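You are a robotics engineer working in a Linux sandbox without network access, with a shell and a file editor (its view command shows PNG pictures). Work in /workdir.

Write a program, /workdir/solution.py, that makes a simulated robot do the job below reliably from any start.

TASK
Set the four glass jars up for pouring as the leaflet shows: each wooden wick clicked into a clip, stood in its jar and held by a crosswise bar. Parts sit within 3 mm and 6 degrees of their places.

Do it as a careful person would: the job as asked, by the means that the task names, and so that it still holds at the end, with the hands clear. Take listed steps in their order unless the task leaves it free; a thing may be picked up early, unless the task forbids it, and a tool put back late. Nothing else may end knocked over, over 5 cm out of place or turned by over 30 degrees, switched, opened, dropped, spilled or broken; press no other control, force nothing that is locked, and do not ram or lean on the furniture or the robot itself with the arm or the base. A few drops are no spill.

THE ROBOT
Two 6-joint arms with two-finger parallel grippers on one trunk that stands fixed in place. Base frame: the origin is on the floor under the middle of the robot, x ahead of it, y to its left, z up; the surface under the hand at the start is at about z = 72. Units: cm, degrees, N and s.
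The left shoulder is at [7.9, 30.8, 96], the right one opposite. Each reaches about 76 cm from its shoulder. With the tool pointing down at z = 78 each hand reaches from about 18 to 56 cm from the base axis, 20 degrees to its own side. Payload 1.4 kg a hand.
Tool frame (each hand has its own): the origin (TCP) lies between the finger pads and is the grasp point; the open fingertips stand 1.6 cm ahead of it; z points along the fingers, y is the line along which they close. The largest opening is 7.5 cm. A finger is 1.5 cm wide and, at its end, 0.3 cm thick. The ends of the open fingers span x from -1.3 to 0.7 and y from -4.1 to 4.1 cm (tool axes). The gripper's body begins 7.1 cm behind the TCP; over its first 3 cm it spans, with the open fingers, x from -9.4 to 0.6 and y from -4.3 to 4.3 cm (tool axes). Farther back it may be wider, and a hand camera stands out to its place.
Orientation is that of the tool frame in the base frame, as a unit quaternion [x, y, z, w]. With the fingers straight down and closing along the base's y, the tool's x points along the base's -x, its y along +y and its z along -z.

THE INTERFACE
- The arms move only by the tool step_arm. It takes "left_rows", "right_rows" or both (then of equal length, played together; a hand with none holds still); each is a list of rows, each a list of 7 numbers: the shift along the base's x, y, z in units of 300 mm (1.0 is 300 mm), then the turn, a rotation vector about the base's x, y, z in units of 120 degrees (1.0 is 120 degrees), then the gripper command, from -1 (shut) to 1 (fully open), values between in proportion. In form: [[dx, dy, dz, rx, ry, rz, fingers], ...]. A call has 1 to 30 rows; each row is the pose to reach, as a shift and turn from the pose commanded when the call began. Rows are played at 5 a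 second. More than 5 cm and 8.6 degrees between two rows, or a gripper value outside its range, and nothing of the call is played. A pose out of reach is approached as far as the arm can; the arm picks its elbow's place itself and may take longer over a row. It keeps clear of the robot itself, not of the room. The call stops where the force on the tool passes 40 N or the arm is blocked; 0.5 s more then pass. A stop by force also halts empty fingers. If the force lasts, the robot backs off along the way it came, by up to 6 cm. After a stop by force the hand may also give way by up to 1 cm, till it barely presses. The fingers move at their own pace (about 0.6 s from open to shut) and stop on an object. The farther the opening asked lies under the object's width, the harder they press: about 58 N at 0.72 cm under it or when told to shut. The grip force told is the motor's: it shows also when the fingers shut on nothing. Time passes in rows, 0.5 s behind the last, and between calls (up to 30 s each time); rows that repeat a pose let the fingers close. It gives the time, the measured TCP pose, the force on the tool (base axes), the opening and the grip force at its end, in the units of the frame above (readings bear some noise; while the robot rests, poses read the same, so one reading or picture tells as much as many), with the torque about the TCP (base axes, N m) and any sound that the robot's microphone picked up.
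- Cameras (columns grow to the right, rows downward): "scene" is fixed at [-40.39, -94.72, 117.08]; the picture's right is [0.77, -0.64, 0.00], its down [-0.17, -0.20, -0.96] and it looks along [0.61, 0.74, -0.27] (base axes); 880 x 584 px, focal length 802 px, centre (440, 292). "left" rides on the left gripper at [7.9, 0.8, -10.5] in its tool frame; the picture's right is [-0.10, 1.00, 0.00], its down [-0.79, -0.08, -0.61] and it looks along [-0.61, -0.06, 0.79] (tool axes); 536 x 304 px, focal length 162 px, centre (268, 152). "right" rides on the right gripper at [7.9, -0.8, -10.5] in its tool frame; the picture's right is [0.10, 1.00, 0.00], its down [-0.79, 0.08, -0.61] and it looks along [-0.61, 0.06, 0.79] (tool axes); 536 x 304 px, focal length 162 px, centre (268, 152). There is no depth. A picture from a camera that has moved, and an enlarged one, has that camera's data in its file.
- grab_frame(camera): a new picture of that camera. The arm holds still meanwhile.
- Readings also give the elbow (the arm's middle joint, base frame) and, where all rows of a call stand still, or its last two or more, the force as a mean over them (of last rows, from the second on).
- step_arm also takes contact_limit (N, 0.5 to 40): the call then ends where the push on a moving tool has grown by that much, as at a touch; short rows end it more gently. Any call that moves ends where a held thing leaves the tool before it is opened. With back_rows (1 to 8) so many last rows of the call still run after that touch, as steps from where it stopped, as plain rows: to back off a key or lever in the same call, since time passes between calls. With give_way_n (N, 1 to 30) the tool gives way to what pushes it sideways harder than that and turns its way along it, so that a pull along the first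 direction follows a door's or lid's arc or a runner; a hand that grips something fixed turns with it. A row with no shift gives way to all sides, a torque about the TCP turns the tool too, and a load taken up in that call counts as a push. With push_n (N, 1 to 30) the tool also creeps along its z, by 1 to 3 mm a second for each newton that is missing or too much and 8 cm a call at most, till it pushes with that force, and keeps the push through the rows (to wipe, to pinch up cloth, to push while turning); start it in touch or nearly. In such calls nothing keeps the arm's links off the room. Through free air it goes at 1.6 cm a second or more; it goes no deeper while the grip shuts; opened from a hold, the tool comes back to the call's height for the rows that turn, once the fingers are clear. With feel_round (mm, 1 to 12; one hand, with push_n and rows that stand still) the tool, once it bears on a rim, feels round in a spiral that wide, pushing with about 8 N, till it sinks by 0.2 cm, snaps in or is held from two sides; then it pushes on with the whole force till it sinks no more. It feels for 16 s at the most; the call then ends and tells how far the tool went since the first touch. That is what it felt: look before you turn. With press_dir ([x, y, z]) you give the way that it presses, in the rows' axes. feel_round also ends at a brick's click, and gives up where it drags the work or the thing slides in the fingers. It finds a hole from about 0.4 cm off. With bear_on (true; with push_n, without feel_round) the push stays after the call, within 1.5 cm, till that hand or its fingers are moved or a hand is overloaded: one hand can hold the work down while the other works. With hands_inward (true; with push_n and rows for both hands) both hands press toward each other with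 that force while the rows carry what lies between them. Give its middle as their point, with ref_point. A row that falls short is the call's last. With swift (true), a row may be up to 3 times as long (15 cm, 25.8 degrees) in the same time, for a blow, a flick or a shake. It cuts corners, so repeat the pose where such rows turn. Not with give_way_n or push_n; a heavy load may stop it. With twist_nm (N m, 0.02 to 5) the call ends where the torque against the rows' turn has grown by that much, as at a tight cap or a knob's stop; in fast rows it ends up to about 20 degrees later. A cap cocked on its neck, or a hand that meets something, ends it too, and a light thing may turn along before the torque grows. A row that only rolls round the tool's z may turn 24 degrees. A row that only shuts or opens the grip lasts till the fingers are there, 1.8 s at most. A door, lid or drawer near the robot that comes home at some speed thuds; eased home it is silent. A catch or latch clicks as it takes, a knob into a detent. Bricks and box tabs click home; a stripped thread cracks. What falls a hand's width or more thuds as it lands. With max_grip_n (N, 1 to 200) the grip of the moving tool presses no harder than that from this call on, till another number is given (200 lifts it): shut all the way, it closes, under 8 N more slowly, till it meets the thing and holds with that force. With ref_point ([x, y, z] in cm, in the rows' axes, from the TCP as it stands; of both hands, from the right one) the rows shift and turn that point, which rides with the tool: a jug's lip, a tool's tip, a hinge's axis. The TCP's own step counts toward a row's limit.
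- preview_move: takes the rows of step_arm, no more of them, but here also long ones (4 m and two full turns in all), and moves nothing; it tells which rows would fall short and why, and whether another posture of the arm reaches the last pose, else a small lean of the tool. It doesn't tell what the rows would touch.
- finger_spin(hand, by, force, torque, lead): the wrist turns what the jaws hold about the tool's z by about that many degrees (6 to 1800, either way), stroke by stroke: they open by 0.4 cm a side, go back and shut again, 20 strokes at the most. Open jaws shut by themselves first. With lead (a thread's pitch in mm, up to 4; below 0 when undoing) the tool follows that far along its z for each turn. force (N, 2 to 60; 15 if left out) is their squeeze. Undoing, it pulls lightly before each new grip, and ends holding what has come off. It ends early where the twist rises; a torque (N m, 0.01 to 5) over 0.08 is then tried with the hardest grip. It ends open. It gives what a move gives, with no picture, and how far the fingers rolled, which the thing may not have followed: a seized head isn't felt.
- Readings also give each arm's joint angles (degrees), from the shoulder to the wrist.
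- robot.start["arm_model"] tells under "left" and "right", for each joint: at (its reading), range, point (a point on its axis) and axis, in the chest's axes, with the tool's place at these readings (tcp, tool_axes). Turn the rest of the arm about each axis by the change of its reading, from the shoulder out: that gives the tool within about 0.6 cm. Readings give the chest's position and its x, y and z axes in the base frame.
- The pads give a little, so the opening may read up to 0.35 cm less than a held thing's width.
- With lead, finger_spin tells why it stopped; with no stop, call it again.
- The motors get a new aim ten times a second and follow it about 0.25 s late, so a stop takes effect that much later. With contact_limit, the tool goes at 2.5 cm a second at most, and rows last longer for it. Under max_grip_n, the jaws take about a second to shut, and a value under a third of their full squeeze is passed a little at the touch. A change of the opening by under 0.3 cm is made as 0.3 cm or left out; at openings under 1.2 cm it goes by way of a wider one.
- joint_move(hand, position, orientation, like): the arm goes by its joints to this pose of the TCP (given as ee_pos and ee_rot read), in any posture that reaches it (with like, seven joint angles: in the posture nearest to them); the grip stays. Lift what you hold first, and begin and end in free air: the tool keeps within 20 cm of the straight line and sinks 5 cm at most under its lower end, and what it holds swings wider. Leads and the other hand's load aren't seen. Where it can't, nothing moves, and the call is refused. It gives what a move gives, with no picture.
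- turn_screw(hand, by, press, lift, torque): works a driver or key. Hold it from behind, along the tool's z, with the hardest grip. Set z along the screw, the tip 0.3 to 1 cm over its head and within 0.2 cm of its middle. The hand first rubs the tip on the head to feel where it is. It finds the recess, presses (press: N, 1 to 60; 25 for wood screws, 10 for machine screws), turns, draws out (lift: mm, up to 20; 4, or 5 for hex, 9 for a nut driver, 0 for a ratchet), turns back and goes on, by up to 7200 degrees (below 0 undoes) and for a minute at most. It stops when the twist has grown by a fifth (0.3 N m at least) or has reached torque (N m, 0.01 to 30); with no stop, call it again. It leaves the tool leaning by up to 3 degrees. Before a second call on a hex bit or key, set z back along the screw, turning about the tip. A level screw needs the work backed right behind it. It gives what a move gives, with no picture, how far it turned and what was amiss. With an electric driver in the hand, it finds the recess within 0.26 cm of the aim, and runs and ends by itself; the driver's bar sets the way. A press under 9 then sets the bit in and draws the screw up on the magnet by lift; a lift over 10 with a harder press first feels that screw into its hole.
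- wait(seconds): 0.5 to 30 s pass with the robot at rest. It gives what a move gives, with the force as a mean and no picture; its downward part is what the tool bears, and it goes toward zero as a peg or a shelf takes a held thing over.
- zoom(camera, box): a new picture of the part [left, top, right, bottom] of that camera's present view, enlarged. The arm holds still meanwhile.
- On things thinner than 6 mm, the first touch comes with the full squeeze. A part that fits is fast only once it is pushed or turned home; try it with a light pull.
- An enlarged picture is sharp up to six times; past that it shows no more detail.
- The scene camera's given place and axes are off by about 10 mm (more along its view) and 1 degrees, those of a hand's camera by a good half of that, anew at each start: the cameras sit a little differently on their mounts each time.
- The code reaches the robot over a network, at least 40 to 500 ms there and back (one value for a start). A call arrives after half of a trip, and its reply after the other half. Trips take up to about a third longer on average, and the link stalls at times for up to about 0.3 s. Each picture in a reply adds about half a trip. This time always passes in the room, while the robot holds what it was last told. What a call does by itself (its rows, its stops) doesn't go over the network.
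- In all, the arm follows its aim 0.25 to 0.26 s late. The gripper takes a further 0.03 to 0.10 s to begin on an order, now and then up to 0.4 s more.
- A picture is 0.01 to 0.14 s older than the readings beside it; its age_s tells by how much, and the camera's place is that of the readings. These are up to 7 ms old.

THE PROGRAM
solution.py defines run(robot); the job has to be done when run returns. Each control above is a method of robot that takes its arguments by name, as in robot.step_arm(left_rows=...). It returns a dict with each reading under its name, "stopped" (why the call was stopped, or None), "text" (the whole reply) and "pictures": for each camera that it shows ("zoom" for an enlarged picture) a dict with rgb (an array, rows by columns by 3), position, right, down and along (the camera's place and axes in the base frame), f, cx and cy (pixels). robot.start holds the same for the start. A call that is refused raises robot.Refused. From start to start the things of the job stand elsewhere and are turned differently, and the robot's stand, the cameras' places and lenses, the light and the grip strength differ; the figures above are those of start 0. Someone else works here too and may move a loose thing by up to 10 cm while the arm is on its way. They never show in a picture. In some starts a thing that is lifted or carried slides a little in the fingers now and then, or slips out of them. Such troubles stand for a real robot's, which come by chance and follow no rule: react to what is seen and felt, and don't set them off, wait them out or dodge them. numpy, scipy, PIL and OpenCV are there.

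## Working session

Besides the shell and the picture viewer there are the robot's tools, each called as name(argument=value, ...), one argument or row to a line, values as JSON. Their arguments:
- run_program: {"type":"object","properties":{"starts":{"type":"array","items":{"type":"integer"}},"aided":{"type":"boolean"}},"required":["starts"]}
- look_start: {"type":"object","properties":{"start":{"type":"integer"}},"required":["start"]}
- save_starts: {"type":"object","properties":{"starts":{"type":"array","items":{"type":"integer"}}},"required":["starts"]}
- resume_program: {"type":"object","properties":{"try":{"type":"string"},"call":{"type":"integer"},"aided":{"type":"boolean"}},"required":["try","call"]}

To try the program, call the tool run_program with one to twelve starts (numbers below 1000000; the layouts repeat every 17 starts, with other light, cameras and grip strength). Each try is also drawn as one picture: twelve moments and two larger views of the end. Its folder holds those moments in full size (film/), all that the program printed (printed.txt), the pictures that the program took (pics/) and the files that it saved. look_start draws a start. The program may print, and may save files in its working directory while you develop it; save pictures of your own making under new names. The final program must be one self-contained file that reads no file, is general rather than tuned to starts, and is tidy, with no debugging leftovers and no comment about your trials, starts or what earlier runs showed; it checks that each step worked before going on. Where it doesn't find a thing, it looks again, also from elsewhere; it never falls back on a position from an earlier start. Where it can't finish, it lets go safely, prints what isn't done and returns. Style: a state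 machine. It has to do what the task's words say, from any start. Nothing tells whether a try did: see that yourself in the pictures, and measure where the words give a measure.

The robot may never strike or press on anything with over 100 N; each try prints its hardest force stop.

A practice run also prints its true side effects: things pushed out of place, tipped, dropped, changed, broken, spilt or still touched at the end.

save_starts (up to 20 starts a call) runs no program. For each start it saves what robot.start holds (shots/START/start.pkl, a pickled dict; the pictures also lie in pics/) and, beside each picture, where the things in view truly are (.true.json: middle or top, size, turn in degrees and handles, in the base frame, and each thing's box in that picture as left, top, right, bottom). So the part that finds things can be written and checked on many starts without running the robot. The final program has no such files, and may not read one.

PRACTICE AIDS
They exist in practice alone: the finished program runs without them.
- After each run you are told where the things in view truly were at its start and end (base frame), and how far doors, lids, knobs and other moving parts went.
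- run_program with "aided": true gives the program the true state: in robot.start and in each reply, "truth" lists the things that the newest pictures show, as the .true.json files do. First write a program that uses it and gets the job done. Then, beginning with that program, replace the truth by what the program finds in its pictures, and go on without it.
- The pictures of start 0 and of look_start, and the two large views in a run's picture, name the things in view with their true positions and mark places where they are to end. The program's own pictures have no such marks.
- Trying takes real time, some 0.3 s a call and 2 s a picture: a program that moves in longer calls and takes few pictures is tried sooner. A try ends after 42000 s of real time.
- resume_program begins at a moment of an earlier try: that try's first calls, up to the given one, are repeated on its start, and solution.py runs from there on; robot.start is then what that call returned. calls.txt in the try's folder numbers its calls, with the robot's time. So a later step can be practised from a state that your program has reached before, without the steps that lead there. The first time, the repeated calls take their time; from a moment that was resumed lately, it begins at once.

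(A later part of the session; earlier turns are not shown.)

View /workdir/v/sheet0.jpg

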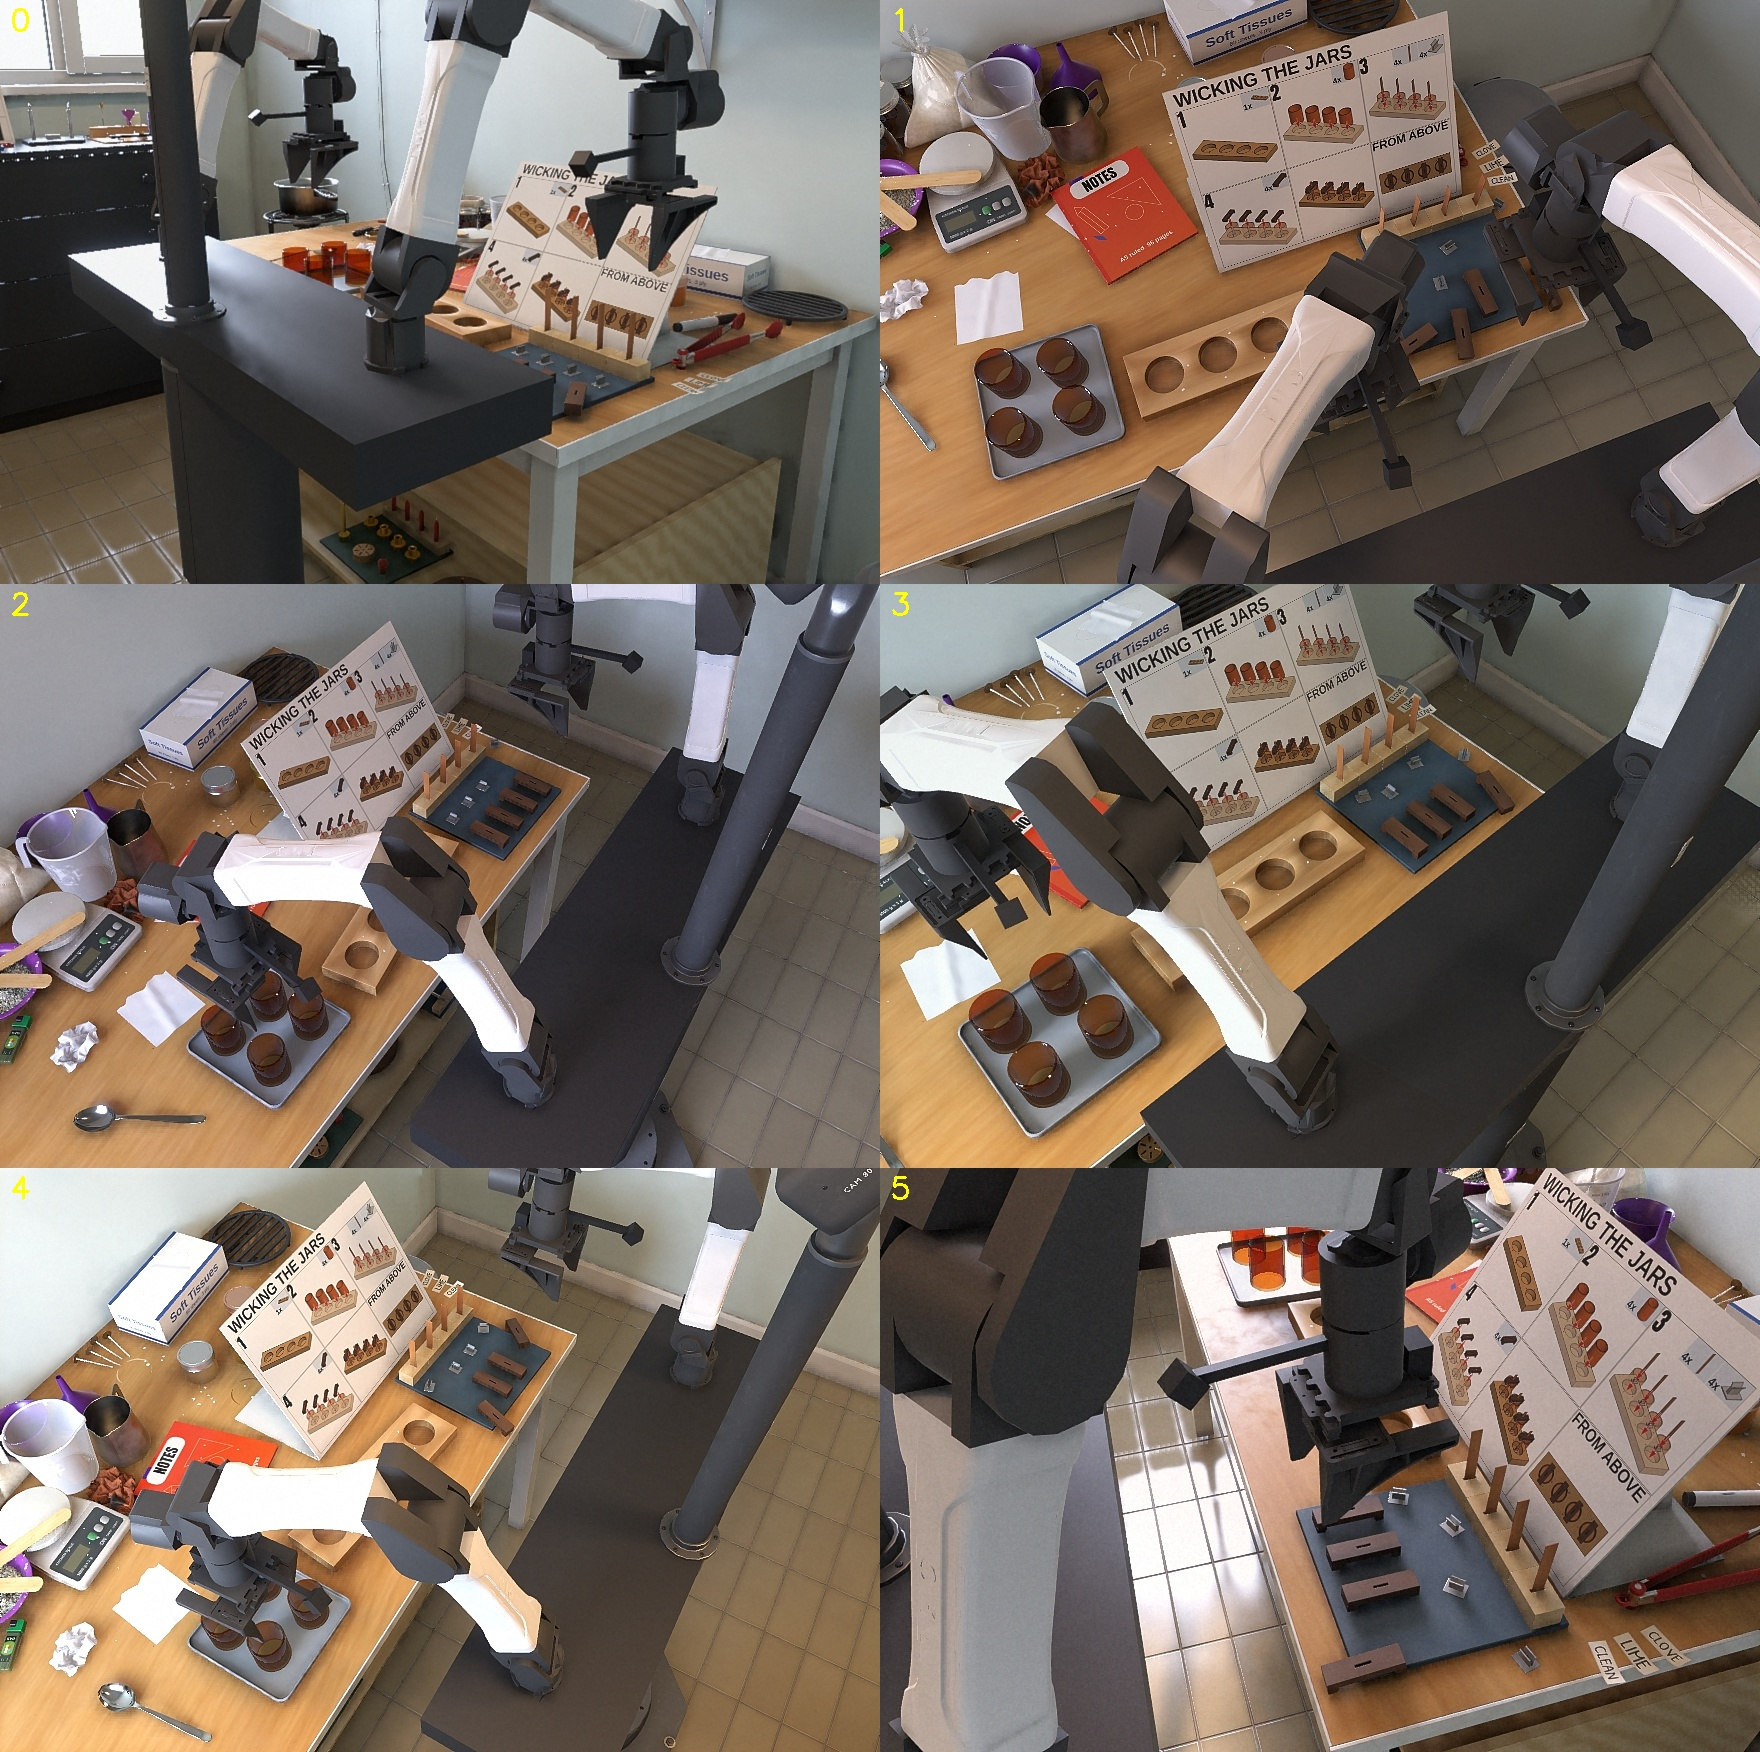

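View /workdir/v/sheet1.jpg

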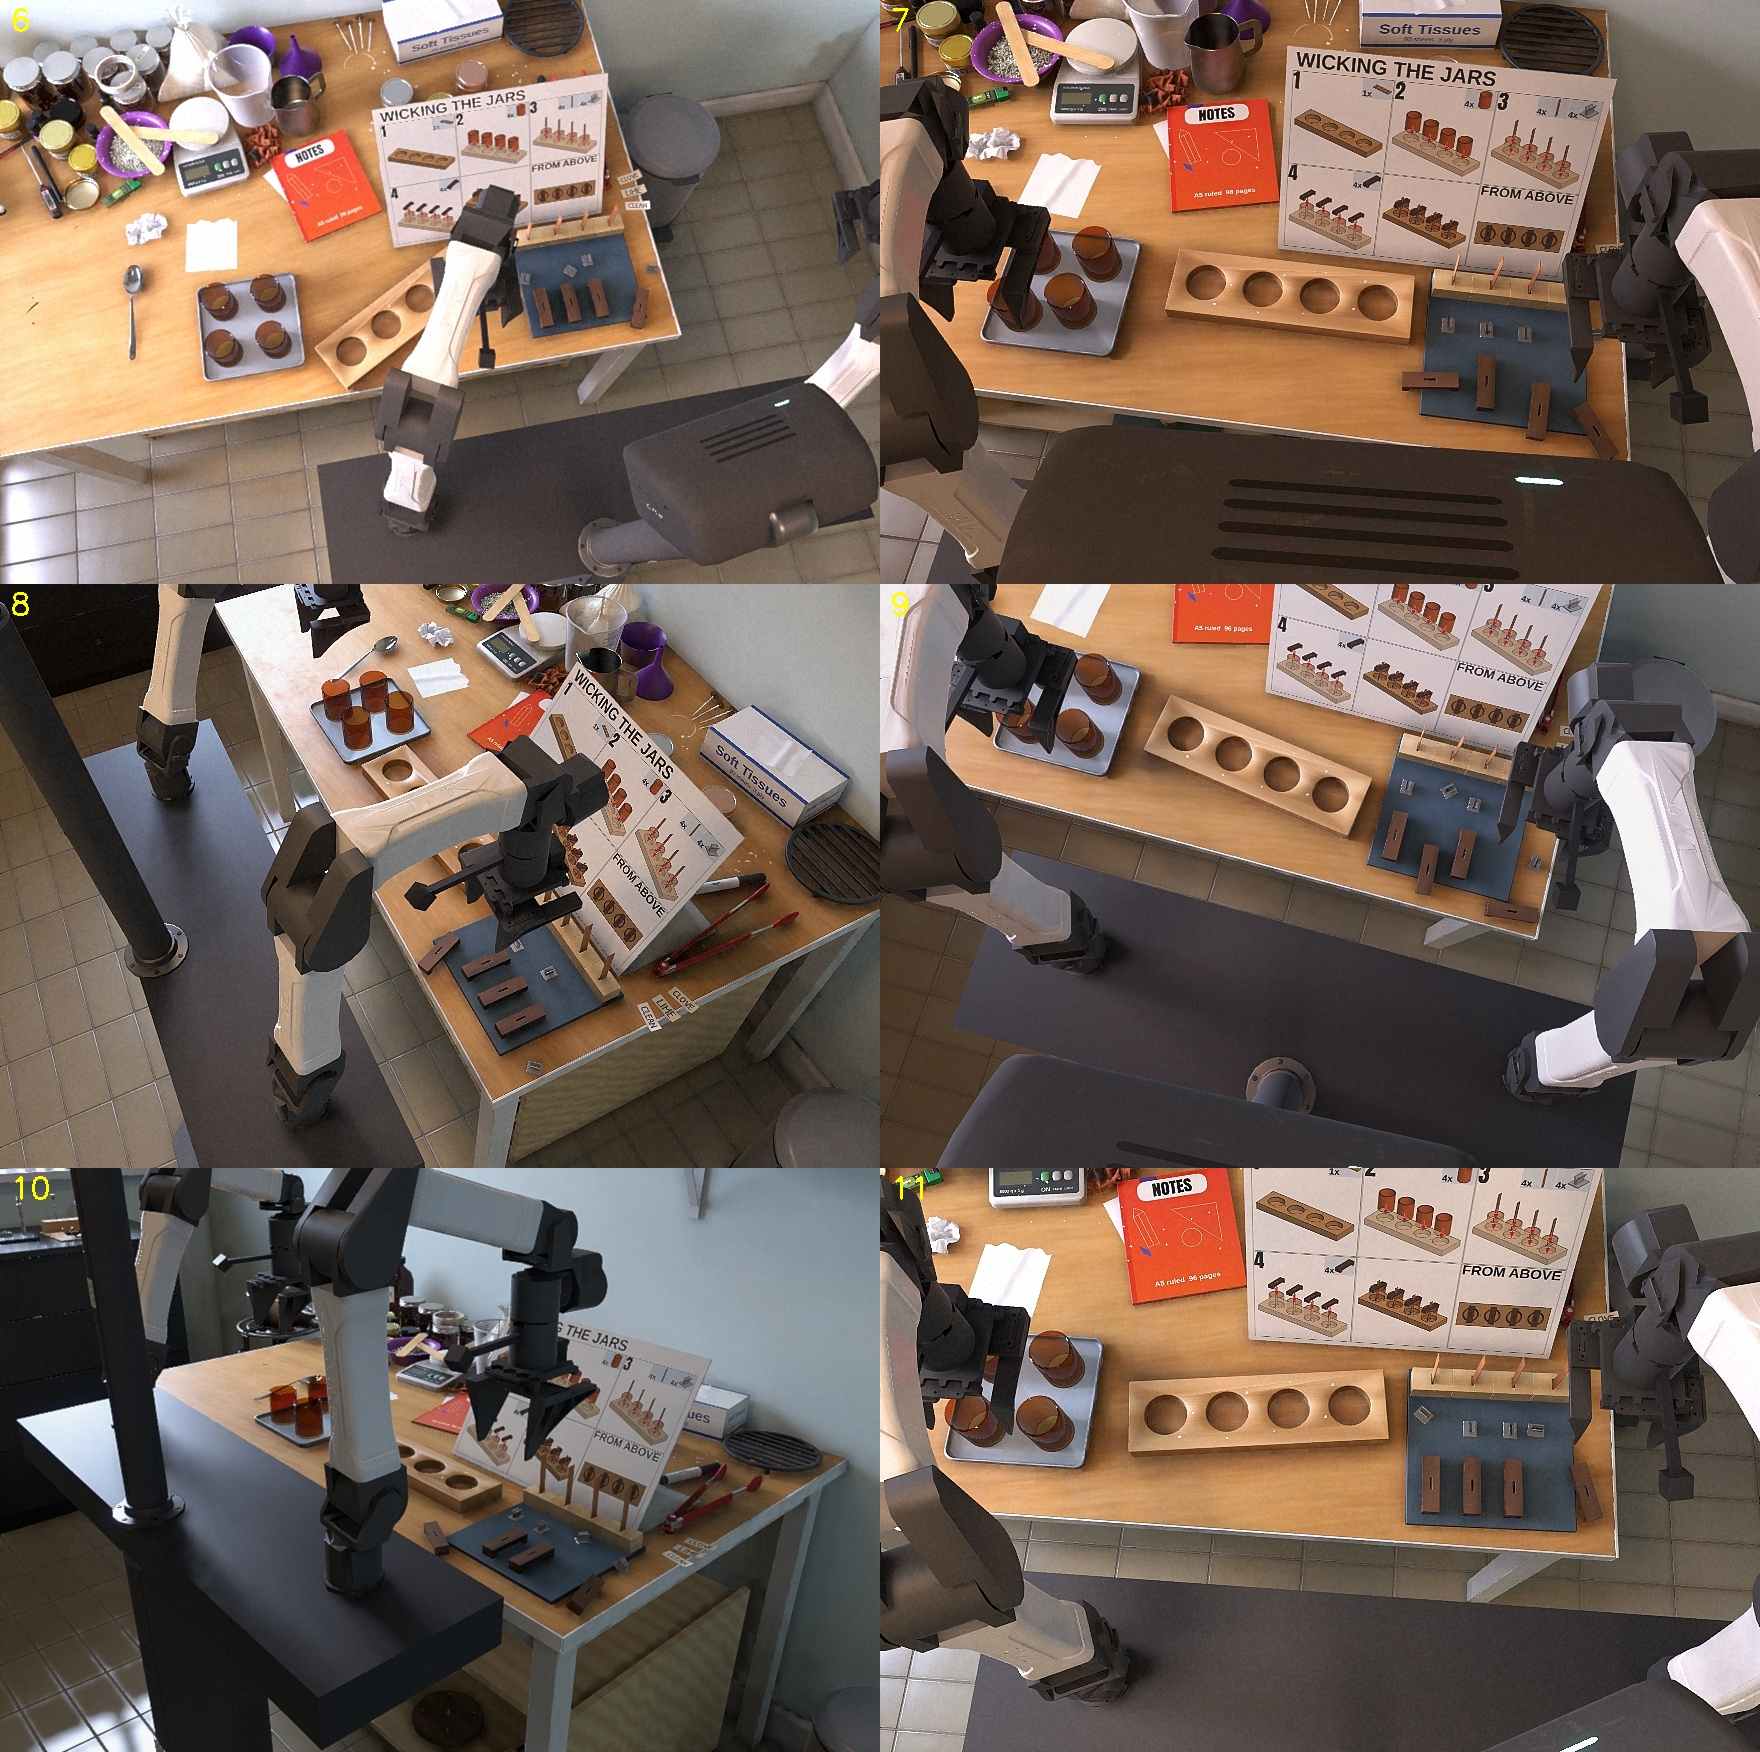

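View /workdir/v/sheet2.jpg

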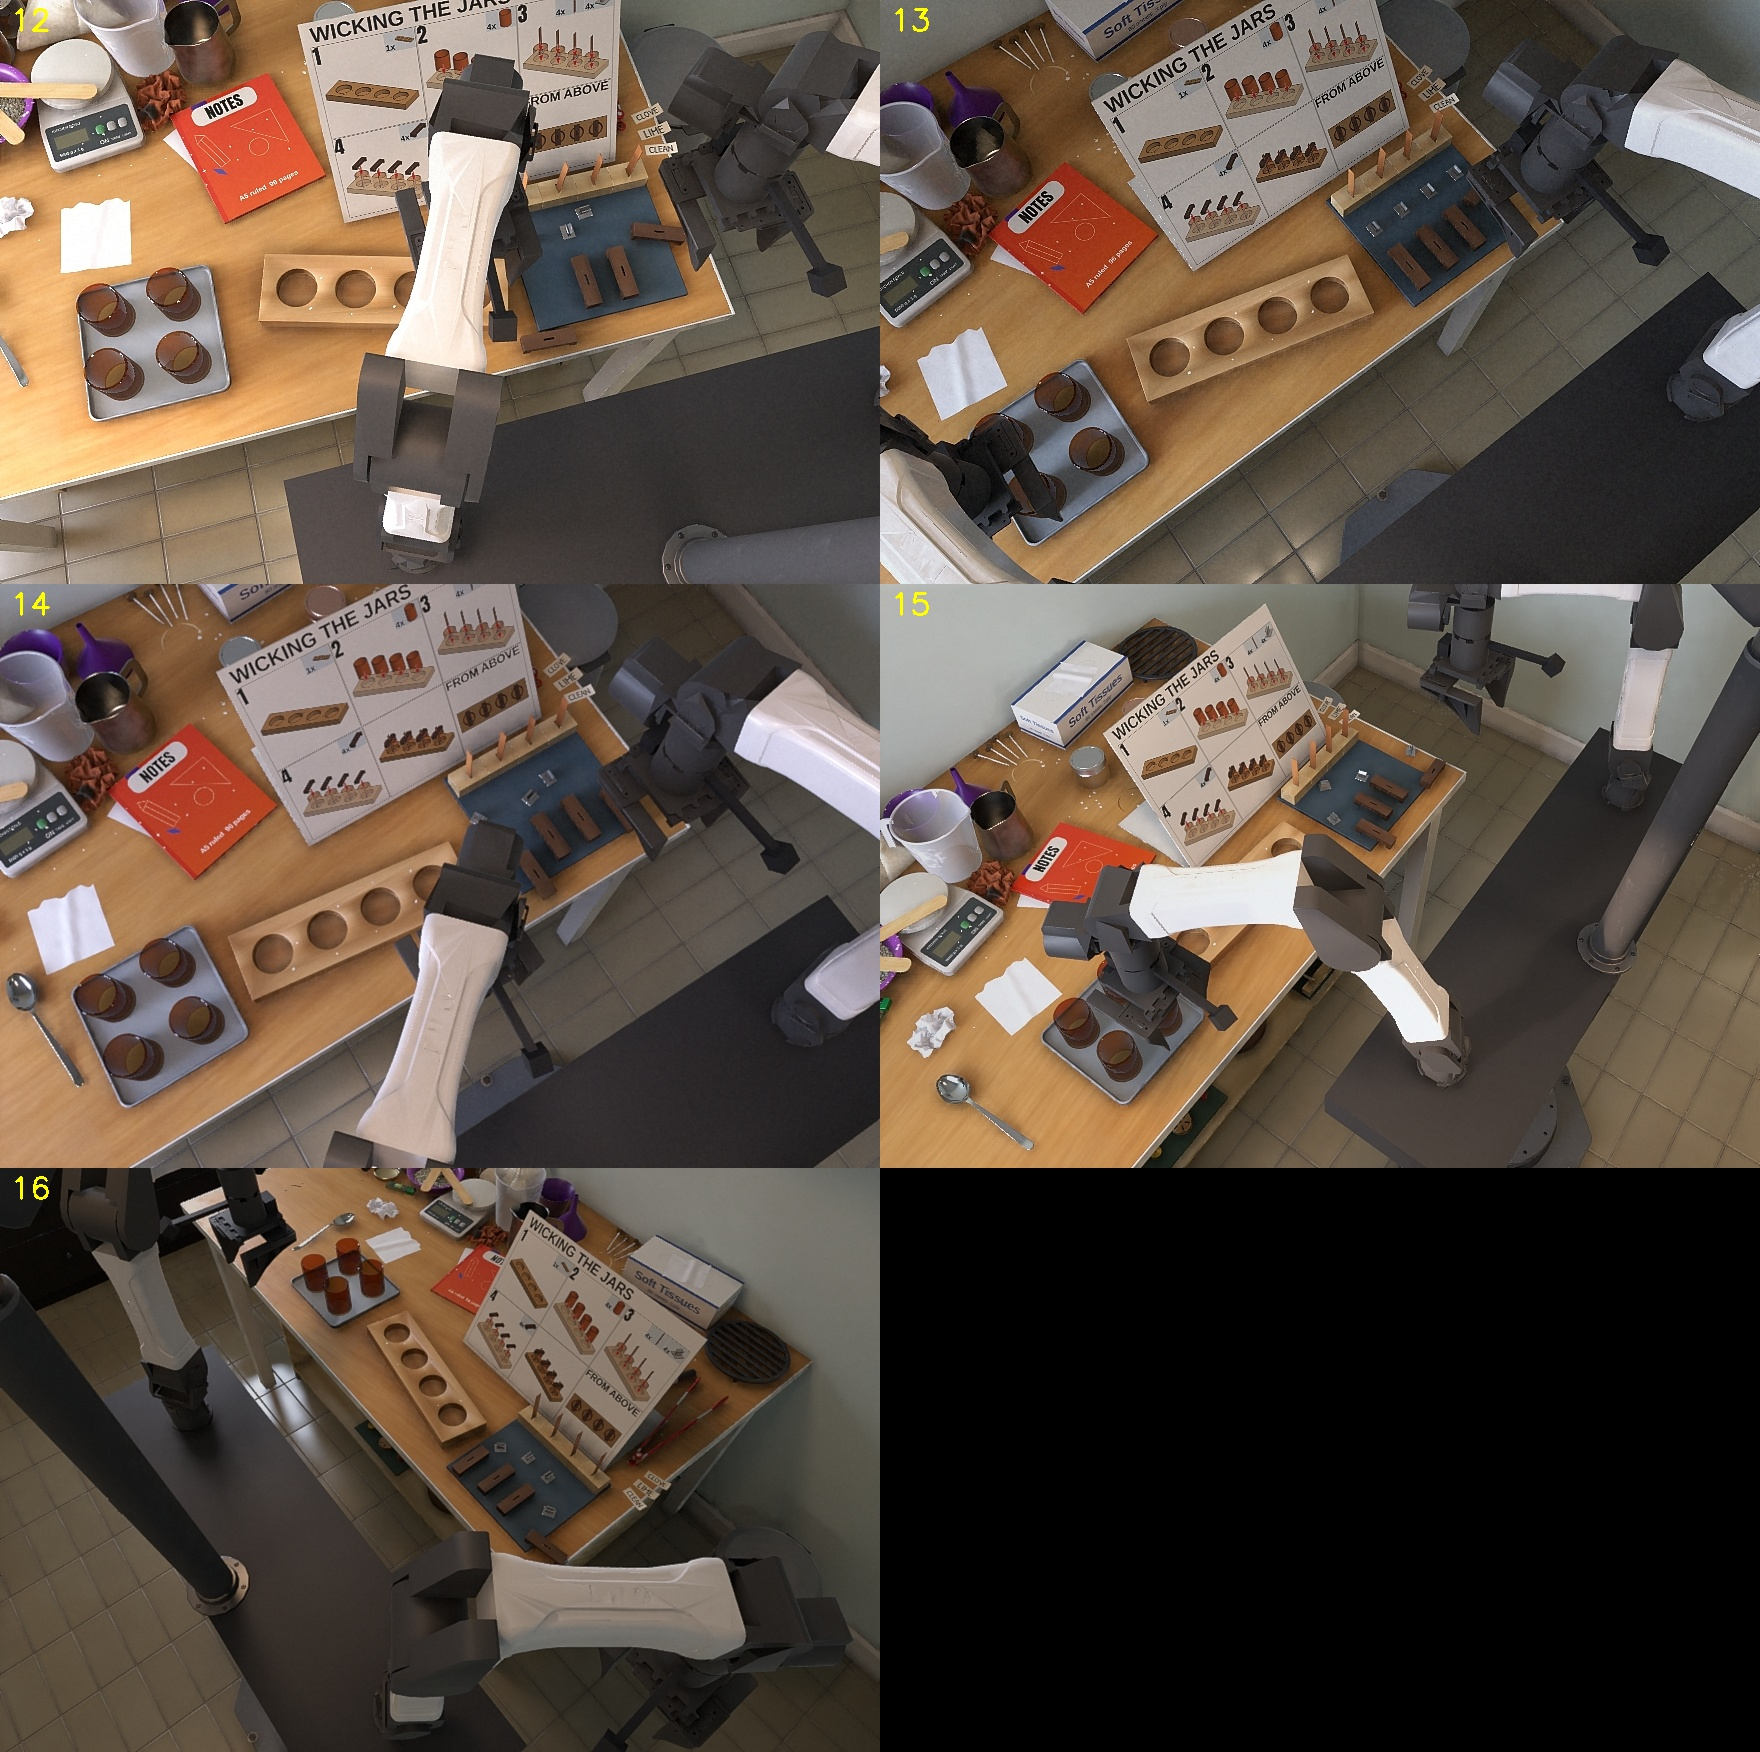

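```bash
cd /workdir; cat > solution.py <<'E'
import numpy as np, cv2
def run(robot):
    def z(cam,box,name):
        r=robot.zoom(camera=cam,box=box)
        p=r['pictures']['zoom']
        print(name,{k:(v.shape if k=='rgb' else v) for k,v in p.items()}, r['text'][:300])
        cv2.imwrite(name+'.png',p['rgb'][:,:,::-1])
    print(robot.start.get('truth'))
    print([a for a in dir(robot) if not a.startswith('_')])
    z('scene',[390,40,750,280],'leaf')
    z('scene',[400,70,600,180],'leaf1')
    z('scene',[570,80,740,190],'leaf2')
    z('scene',[400,160,600,270],'leaf3')
    z('scene',[560,170,720,280],'leaf4')
    z('scene',[540,245,700,350],'rack')
    z('scene',[510,345,700,460],'bars')
    z('scene',[280,230,550,360],'jig')
    z('right',[230,20,430,170],'rh')
E
```

```text
(no output)
```

run_program(
  starts=[7],
  aided=true,
)

```text
start 7: the program ran to its end; ended at 2 s after 9 calls; force stops 0; side effects: none; picture: runs/003_start7/film.png
truly, at the start (base frame, cm): pouring jig middle [49.4, 11.1, 73.4], turned -90.0 degrees; glass jar middle [41.9, 48.6, 75.8], turned -90.0 degrees; wick clip middle [48.0, -11.4, 73.4], turned 0.0 degrees; centring bar middle [39.1, -9.4, 73.2], turned -86.0 degrees; glass jar middle [43.3, 41.1, 75.8], turned 106.0 degrees; wick clip middle [48.0, -16.8, 73.4], turned 0.0 degrees; centring bar middle [39.7, -16.8, 73.6], turned 0.0 degrees; glass jar middle [51.1, 39.4, 75.8], turned -90.0 degrees; wick clip middle [48.0, -22.2, 73.4], turned 0.0 degrees; centring bar middle [36.8, -24.0, 73.2], turned -5.0 degrees; glass jar middle [51.1, 48.6, 75.8], turned -90.0 degrees; wick clip middle [49.7, -32.3, 72.6], turned -81.0 degrees; centring bar middle [34.9, -31.3, 73.2], turned -145.0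 degrees; wooden wick middle [54.0, -11.3, 77.5], turned 0.0 degrees; wooden wick middle [54.0, -16.9, 77.5], turned 0.0 degrees; wooden wick middle [54.0, -22.1, 77.5], turned 0.0 degrees
truly, at the end (base frame, cm): pouring jig middle [49.4, 11.1, 73.4], turned -90.0 degrees; glass jar middle [41.9, 48.6, 75.8], turned -90.0 degrees; wick clip middle [48.0, -11.4, 73.4], turned 0.0 degrees; centring bar middle [39.1, -9.4, 73.2], turned -86.0 degrees; glass jar middle [43.3, 41.1, 75.8], turned 106.0 degrees; wick clip middle [48.0, -16.8, 73.4], turned 0.0 degrees; centring bar middle [39.7, -16.8, 73.6], turned 0.0 degrees; glass jar middle [51.1, 39.4, 75.8], turned -90.0 degrees; wick clip middle [48.0, -22.2, 73.4], turned 0.0 degrees; centring bar middle [36.8, -24.0, 73.2], turned -5.0 degrees; glass jar middle [51.1, 48.6, 75.8], turned -90.0 degrees; wick clip middle [49.7, -32.3, 72.6], turned -81.0 degrees; centring bar middle [34.9, -31.3, 73.2], turned -145.0 degrees; wooden wick middle [54.0, -11.3, 77.5], turned 0.0 degrees; wooden wick middle [54.0, -16.9, 77.5], turned 0.0 degrees; wooden wick middle [54.0, -22.1, 77.5], turned 0.0 degrees
 has an f, cx and cy of its own
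leaf1 {'position': array([ -2.52,   0.86, 174.93]), 'right': array([ 0.1316, -0.9913,  0.    ]), 'down': array([-0.8727, -0.1159, -0.4743]), 'along': array([ 0.4701,  0.0624, -0.8804]), 'f': 3530.0, 'cx': 176.0, 'cy': 1026.8, 'age_s': 0.038, 'rgb': (584, 880, 3)} 4.40 times; it has an f, cx and cy of its own
leaf2 {'position': array([ -2.52,   0.86, 174.93]), 'right': array([ 0.1316, -0.9913,  0.    ]), 'down': array([-0.8727, -0.1159, -0.4743]), 'along': array([ 0.4701,  0.0624, -0.8804]), 'f': 4152.9, 'cx': -672.9, 'cy': 1104.7, 'age_s': 0.039, 'rgb': (584, 880, 3)} 5.18 times; it has an f, cx and cy of its own
leaf3 {'position': array([ -2.52,   0.86, 174.93]), 'right': array([ 0.1316, -0.9913,  0.    ]), 'down': array([-0.8727, -0.1159, -0.4743]), 'along': array([ 0.4701,  0.0624, -0.8804]), 'f': 3530.0, 'cx': 176.0, 'cy': 630.8, 'age_s': 0.049, 'rgb': (584, 880, 3)} 4.40 times; it has an f, cx and cy of its own
leaf4 {'position': array([ -2.52,   0.86, 174.93]), 'right': array([ 0.1316, -0.9913,  0.    ]), 'down': array([-0.8727, -0.1159, -0.4743]), 'along': array([ 0.4701,  0.0624, -0.8804]), 'f': 4259.3, 'cx': -621.8, 'cy': 647.7, 'age_s': 0.049, 'rgb': (584, 880, 3)} 5.31 times; it has an f, cx and cy of its own
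rack {'position': array([ -2.52,   0.86, 174.93]), 'right': array([ 0.1316, -0.9913,  0.    ]), 'down': array([-0.8727, -0.1159, -0.4743]), 'along': array([ 0.4701,  0.0624, -0.8804]), 'f': 4412.4, 'cx': -550.0, 'cy': 261.8, 'age_s': 0.026, 'rgb': (584, 880, 3)} 5.50 times; it has an f, cx and cy of its own
bars {'position': array([ -2.52,   0.86, 174.93]), 'right': array([ 0.1316, -0.9913,  0.    ]), 'down': array([-0.8727, -0.1159, -0.4743]), 'along': array([ 0.4701,  0.0624, -0.8804]), 'f': 3715.7, 'cx': -324.2, 'cy': -219.8, 'age_s': 0.026, 'rgb': (584, 880, 3)} 4.63 times; it has an f, cx and cy of its own
jig {'position': array([ -2.52,   0.86, 174.93]), 'right': array([ 0.1316, -0.9913,  0.    ]), 'down': array([-0.8727, -0.1159, -0.4743]), 'along': array([ 0.4701,  0.0624, -0.8804]), 'f': 2614.8, 'cx': 521.5, 'cy': 282.2, 'age_s': 0.036, 'rgb': (584, 880, 3)} 3.26 times; it has an f, cx and cy of its own
rh {'position': array([ 23.06, -25.4 , 111.73]), 'right': array([-0.1037,  0.9946,  0.0065]), 'down': array([0.7876, 0.0782, 0.6111]), 'along': array([ 0.6074,  0.0685, -0.7915]), 'f': 329.3, 'cx': 142.3, 'cy': 267.5, 'age_s': 0.044, 'rgb': (304, 536, 3)} 2.03 times; it has an f, cx and cy of its own
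```

```bash
cd /workdir; ls -R runs/003_start7; head -c 5000 runs/003_start7/printed.txt; cd runs/003_start7; python3 -c "
import cv2,numpy as np,glob
f=lambda n:cv2.imread(glob.glob('**/'+n+'.png',recursive=True)[0])
cv2.imwrite('/workdir/v/a.jpg',np.vstack([np.hstack([f('leaf1'),f('leaf2')]),np.hstack([f('leaf3'),f('leaf4')])]))
cv2.imwrite('/workdir/v/b.jpg',np.vstack([np.hstack([f('rack'),f('bars')]),np.hstack([f('jig'),f('leaf')])]))
"
```

```text
runs/003_start7:
bars.png
calls.txt
film
film.png
jig.png
leaf.png
leaf1.png
leaf2.png
leaf3.png
leaf4.png
pics
printed.txt
rack.png
rh.png
solution.py

runs/003_start7/film:
00_0s.png
01_0s.png
02_0s.png
03_0s.png
04_0s.png
05_0s.png
06_2s.png
07_2s.png
08_2s.png
09_2s.png
10_2s.png
11_2s.png

runs/003_start7/pics:
000_left.json
000_left.png
000_right.json
000_right.png
000_scene.json
000_scene.png
001_zoom.json
001_zoom.png
002_zoom.json
002_zoom.png
003_zoom.json
003_zoom.png
004_zoom.json
004_zoom.png
005_zoom.json
005_zoom.png
006_zoom.json
006_zoom.png
007_zoom.json
007_zoom.png
008_zoom.json
008_zoom.png
009_zoom.json
009_zoom.png
[{'name': 'pouring jig', 'centre': [49.4, 11.1, 73.4], 'size': [34.4, 10.0, 2.8], 'yaw': -90.0, 'tilt': 0, 'foot_top_z': [72.0, 74.8]}, {'name': 'glass jar', 'centre': [41.9, 48.6, 75.8], 'size': [5.6, 5.6, 6.8], 'yaw': -90.0, 'tilt': 0, 'foot_top_z': [72.4, 79.2]}, {'name': 'wick clip', 'centre': [48.0, -11.4, 73.4], 'size': [2.2, 1.8, 1.3], 'yaw': 0.0, 'tilt': 0, 'foot_top_z': [72.8, 74.1]}, {'name': 'centring bar', 'centre': [39.1, -9.4, 73.2], 'size': [7.6, 2.2, 1.6], 'yaw': -86.0, 'tilt': 7, 'foot_top_z': [72.0, 74.5]}, {'name': 'glass jar', 'centre': [43.3, 41.1, 75.8], 'size': [5.6, 5.6, 6.8], 'yaw': 106.0, 'tilt': 0, 'foot_top_z': [72.4, 79.2]}, {'name': 'wick clip', 'centre': [48.0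, -16.8, 73.4], 'size': [2.2, 1.8, 1.3], 'yaw': 0.0, 'tilt': 0, 'foot_top_z': [72.8, 74.1]}, {'name': 'centring bar', 'centre': [39.7, -16.8, 73.6], 'size': [7.6, 2.2, 1.6], 'yaw': 0.0, 'tilt': 0, 'foot_top_z': [72.8, 74.4]}, {'name': 'glass jar', 'centre': [51.1, 39.4, 75.8], 'size': [5.6, 5.6, 6.8], 'yaw': -90.0, 'tilt': 0, 'foot_top_z': [72.4, 79.2]}, {'name': 'wick clip', 'centre': [48.0, -22.2, 73.4], 'size': [2.2, 1.8, 1.3], 'yaw': 0.0, 'tilt': 0, 'foot_top_z': [72.8, 74.1]}, {'name': 'centring bar', 'centre': [36.8, -24.0, 73.2], 'size': [7.6, 2.2, 1.6], 'yaw': -5.0, 'tilt': 7, 'foot_top_z': [72.0, 74.5]}, {'name': 'glass jar', 'centre': [51.1, 48.6, 75.8], 'size': [5.6, 5.6, 6.8], 'yaw': -90.0, 'tilt': 0, 'foot_top_z': [72.4, 79.2]}, {'name': 'wick clip', 'centre': [49.7, -32.3, 72.6], 'size': [2.2, 1.8, 1.3], 'yaw': -81.0, 'tilt': 0, 'foot_top_z': [72.0, 73.3]}, {'name': 'centring bar', 'centre': [34.9, -31.3, 73.2], 'size': [7.6, 2.2, 1.6], 'yaw': -145.0, 'tilt': 7, 'foot_top_z': [72.0, 74.5]}, {'name': 'wooden wick', 'centre': [54.0, -11.3, 77.5], 'size': [1.3, 0.1, 9.5], 'yaw': 0.0, 'tilt': 1, 'foot_top_z': [72.8, 82.3]}, {'name': 'wooden wick', 'centre': [54.0, -16.9, 77.5], 'size': [1.3, 0.1, 9.5], 'yaw': 0.0, 'tilt': 1, 'foot_top_z': [72.8, 82.3]}, {'name': 'wooden wick', 'centre': [54.0, -22.1, 77.5], 'size': [1.3, 0.1, 9.5], 'yaw': 0.0, 'tilt': 1, 'foot_top_z': [72.8, 82.3]}]
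['Refused', 'start']
leaf {'position': array([ -2.52,   0.86, 174.93]), 'right': array([ 0.1316, -0.9913,  0.    ]), 'down': array([-0.8727, -0.1159, -0.4743]), 'along': array([ 0.4701,  0.0624, -0.8804]), 'f': 1952.2, 'cx': 123.7, 'cy': 613.2, 'age_s': 0.028, 'rgb': (584, 880, 3)} 2.43 times; it has an f, cx and cy of its own
leaf1 {'position': array([ -2.52,   0.86, 174.93]), 'right': array([ 0.1316, -0.9913,  0.    ]), 'down': array([-0.8727, -0.1159, -0.4743]), 'along': array([ 0.4701,  0.0624, -0.8804]), 'f': 3530.0, 'cx': 176.0, 'cy': 1026.8, 'age_s': 0.038, 'rgb': (584, 880, 3)} 4.40 times; it has an f, cx and cy of its own
leaf2 {'position': array([ -2.52,   0.86, 174.93]), 'right': array([ 0.1316, -0.9913,  0.    ]), 'down': array([-0.8727, -0.1159, -0.4743]), 'along': array([ 0.4701,  0.0624, -0.8804]), 'f': 4152.9, 'cx': -672.9, 'cy': 1104.7, 'age_s': 0.039, 'rgb': (584, 880, 3)} 5.18 times; it has an f, cx and cy of its own
leaf3 {'position': array([ -2.52,   0.86, 174.93]), 'right': array([ 0.1316, -0.9913,  0.    ]), 'down': array([-0.8727, -0.1159, -0.4743]), 'along': array([ 0.4701,  0.0624, -0.8804]), 'f': 3530.0, 'cx': 176.0, 'cy': 630.8, 'age_s': 0.049, 'rgb': (584, 880, 3)} 4.40 times; it has an f, cx and cy of its own
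leaf4 {'position': array([ -2.52,   0.86, 174.93]), 'right': array([ 0.1316, -0.9913,  0.    ]), 'down': array([-0.8727, -0.1159, -0.4743]), 'along': array([ 0.4701,  0.0624, -0.8804]), 'f': 4259.3, 'cx': -621.8, 'cy': 647.7, 'age_s': 0.049, 'rgb': (584, 880, 3)} 5.31 times; it has an f, cx and cy of its own
rack {'position': array([ -2.52,   0.86, 174.93]), 'right': array([ 0.1316, -0.9913,  0.    ]), 'down': array([-0.8727, -0.1159, -0.4743]), 'along': array([ 0.4701,  0.0624, -0.8804]), 'f': 4412.4, 'cx': -550.0, 'cy': 261.8, 'age_s': 0.026, 'rgb': (584, 880, 3)} 5.50 times; it has an f, cx and cy of its own
bars {'position': array([ -2.52,   0.86, 174.93]), 'right': array([ 0.1316, -0.9913,  0.    ]), 'down': array([-0.8727, -0.1159, -0.4743]), 'along': array([ 0.4701,  0.0624, -0.8804]), 'f': 3715.7, 'cx': -324.2, 'cy': -219.8, 'age_s': 0.026, 'rgb': (584, 880, 3)} 4.63 times; it has an f, cx and cy of its own
jig {'position': array([ -2.52,   0.86, 174.93]), 'right': array([ 0.1316, -0.9913,  0.    ]), 'down': array([-0.8727, -0.1159, -0.4743]), 'along': array([ 0.4701,  0.0624, -0.8804]), 'f': 2614.8, 'cx': 521.5, 'cy': 282.2, 'age_s': 0.036, 'rgb': (584, 880, 3)} 3.26 times; it has an f, cx and cy of its own
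rh {'position': array([ 23.06, -25.4 , 111.73]), 'right': array([-0.1037,  0.9946,  0.0065]), 'down': array([0.7876, 0.0782, 0.6111]), 'along': array([ 0.6074,  0.0685, -0.7915]), 'f': 329.3, 'cx': 142.3, 'cy': 267.5, 'age_s': 0.044, 'rgb': (304, 536, 3)} 2.03 times; it has an f, cx and cy of its own
```

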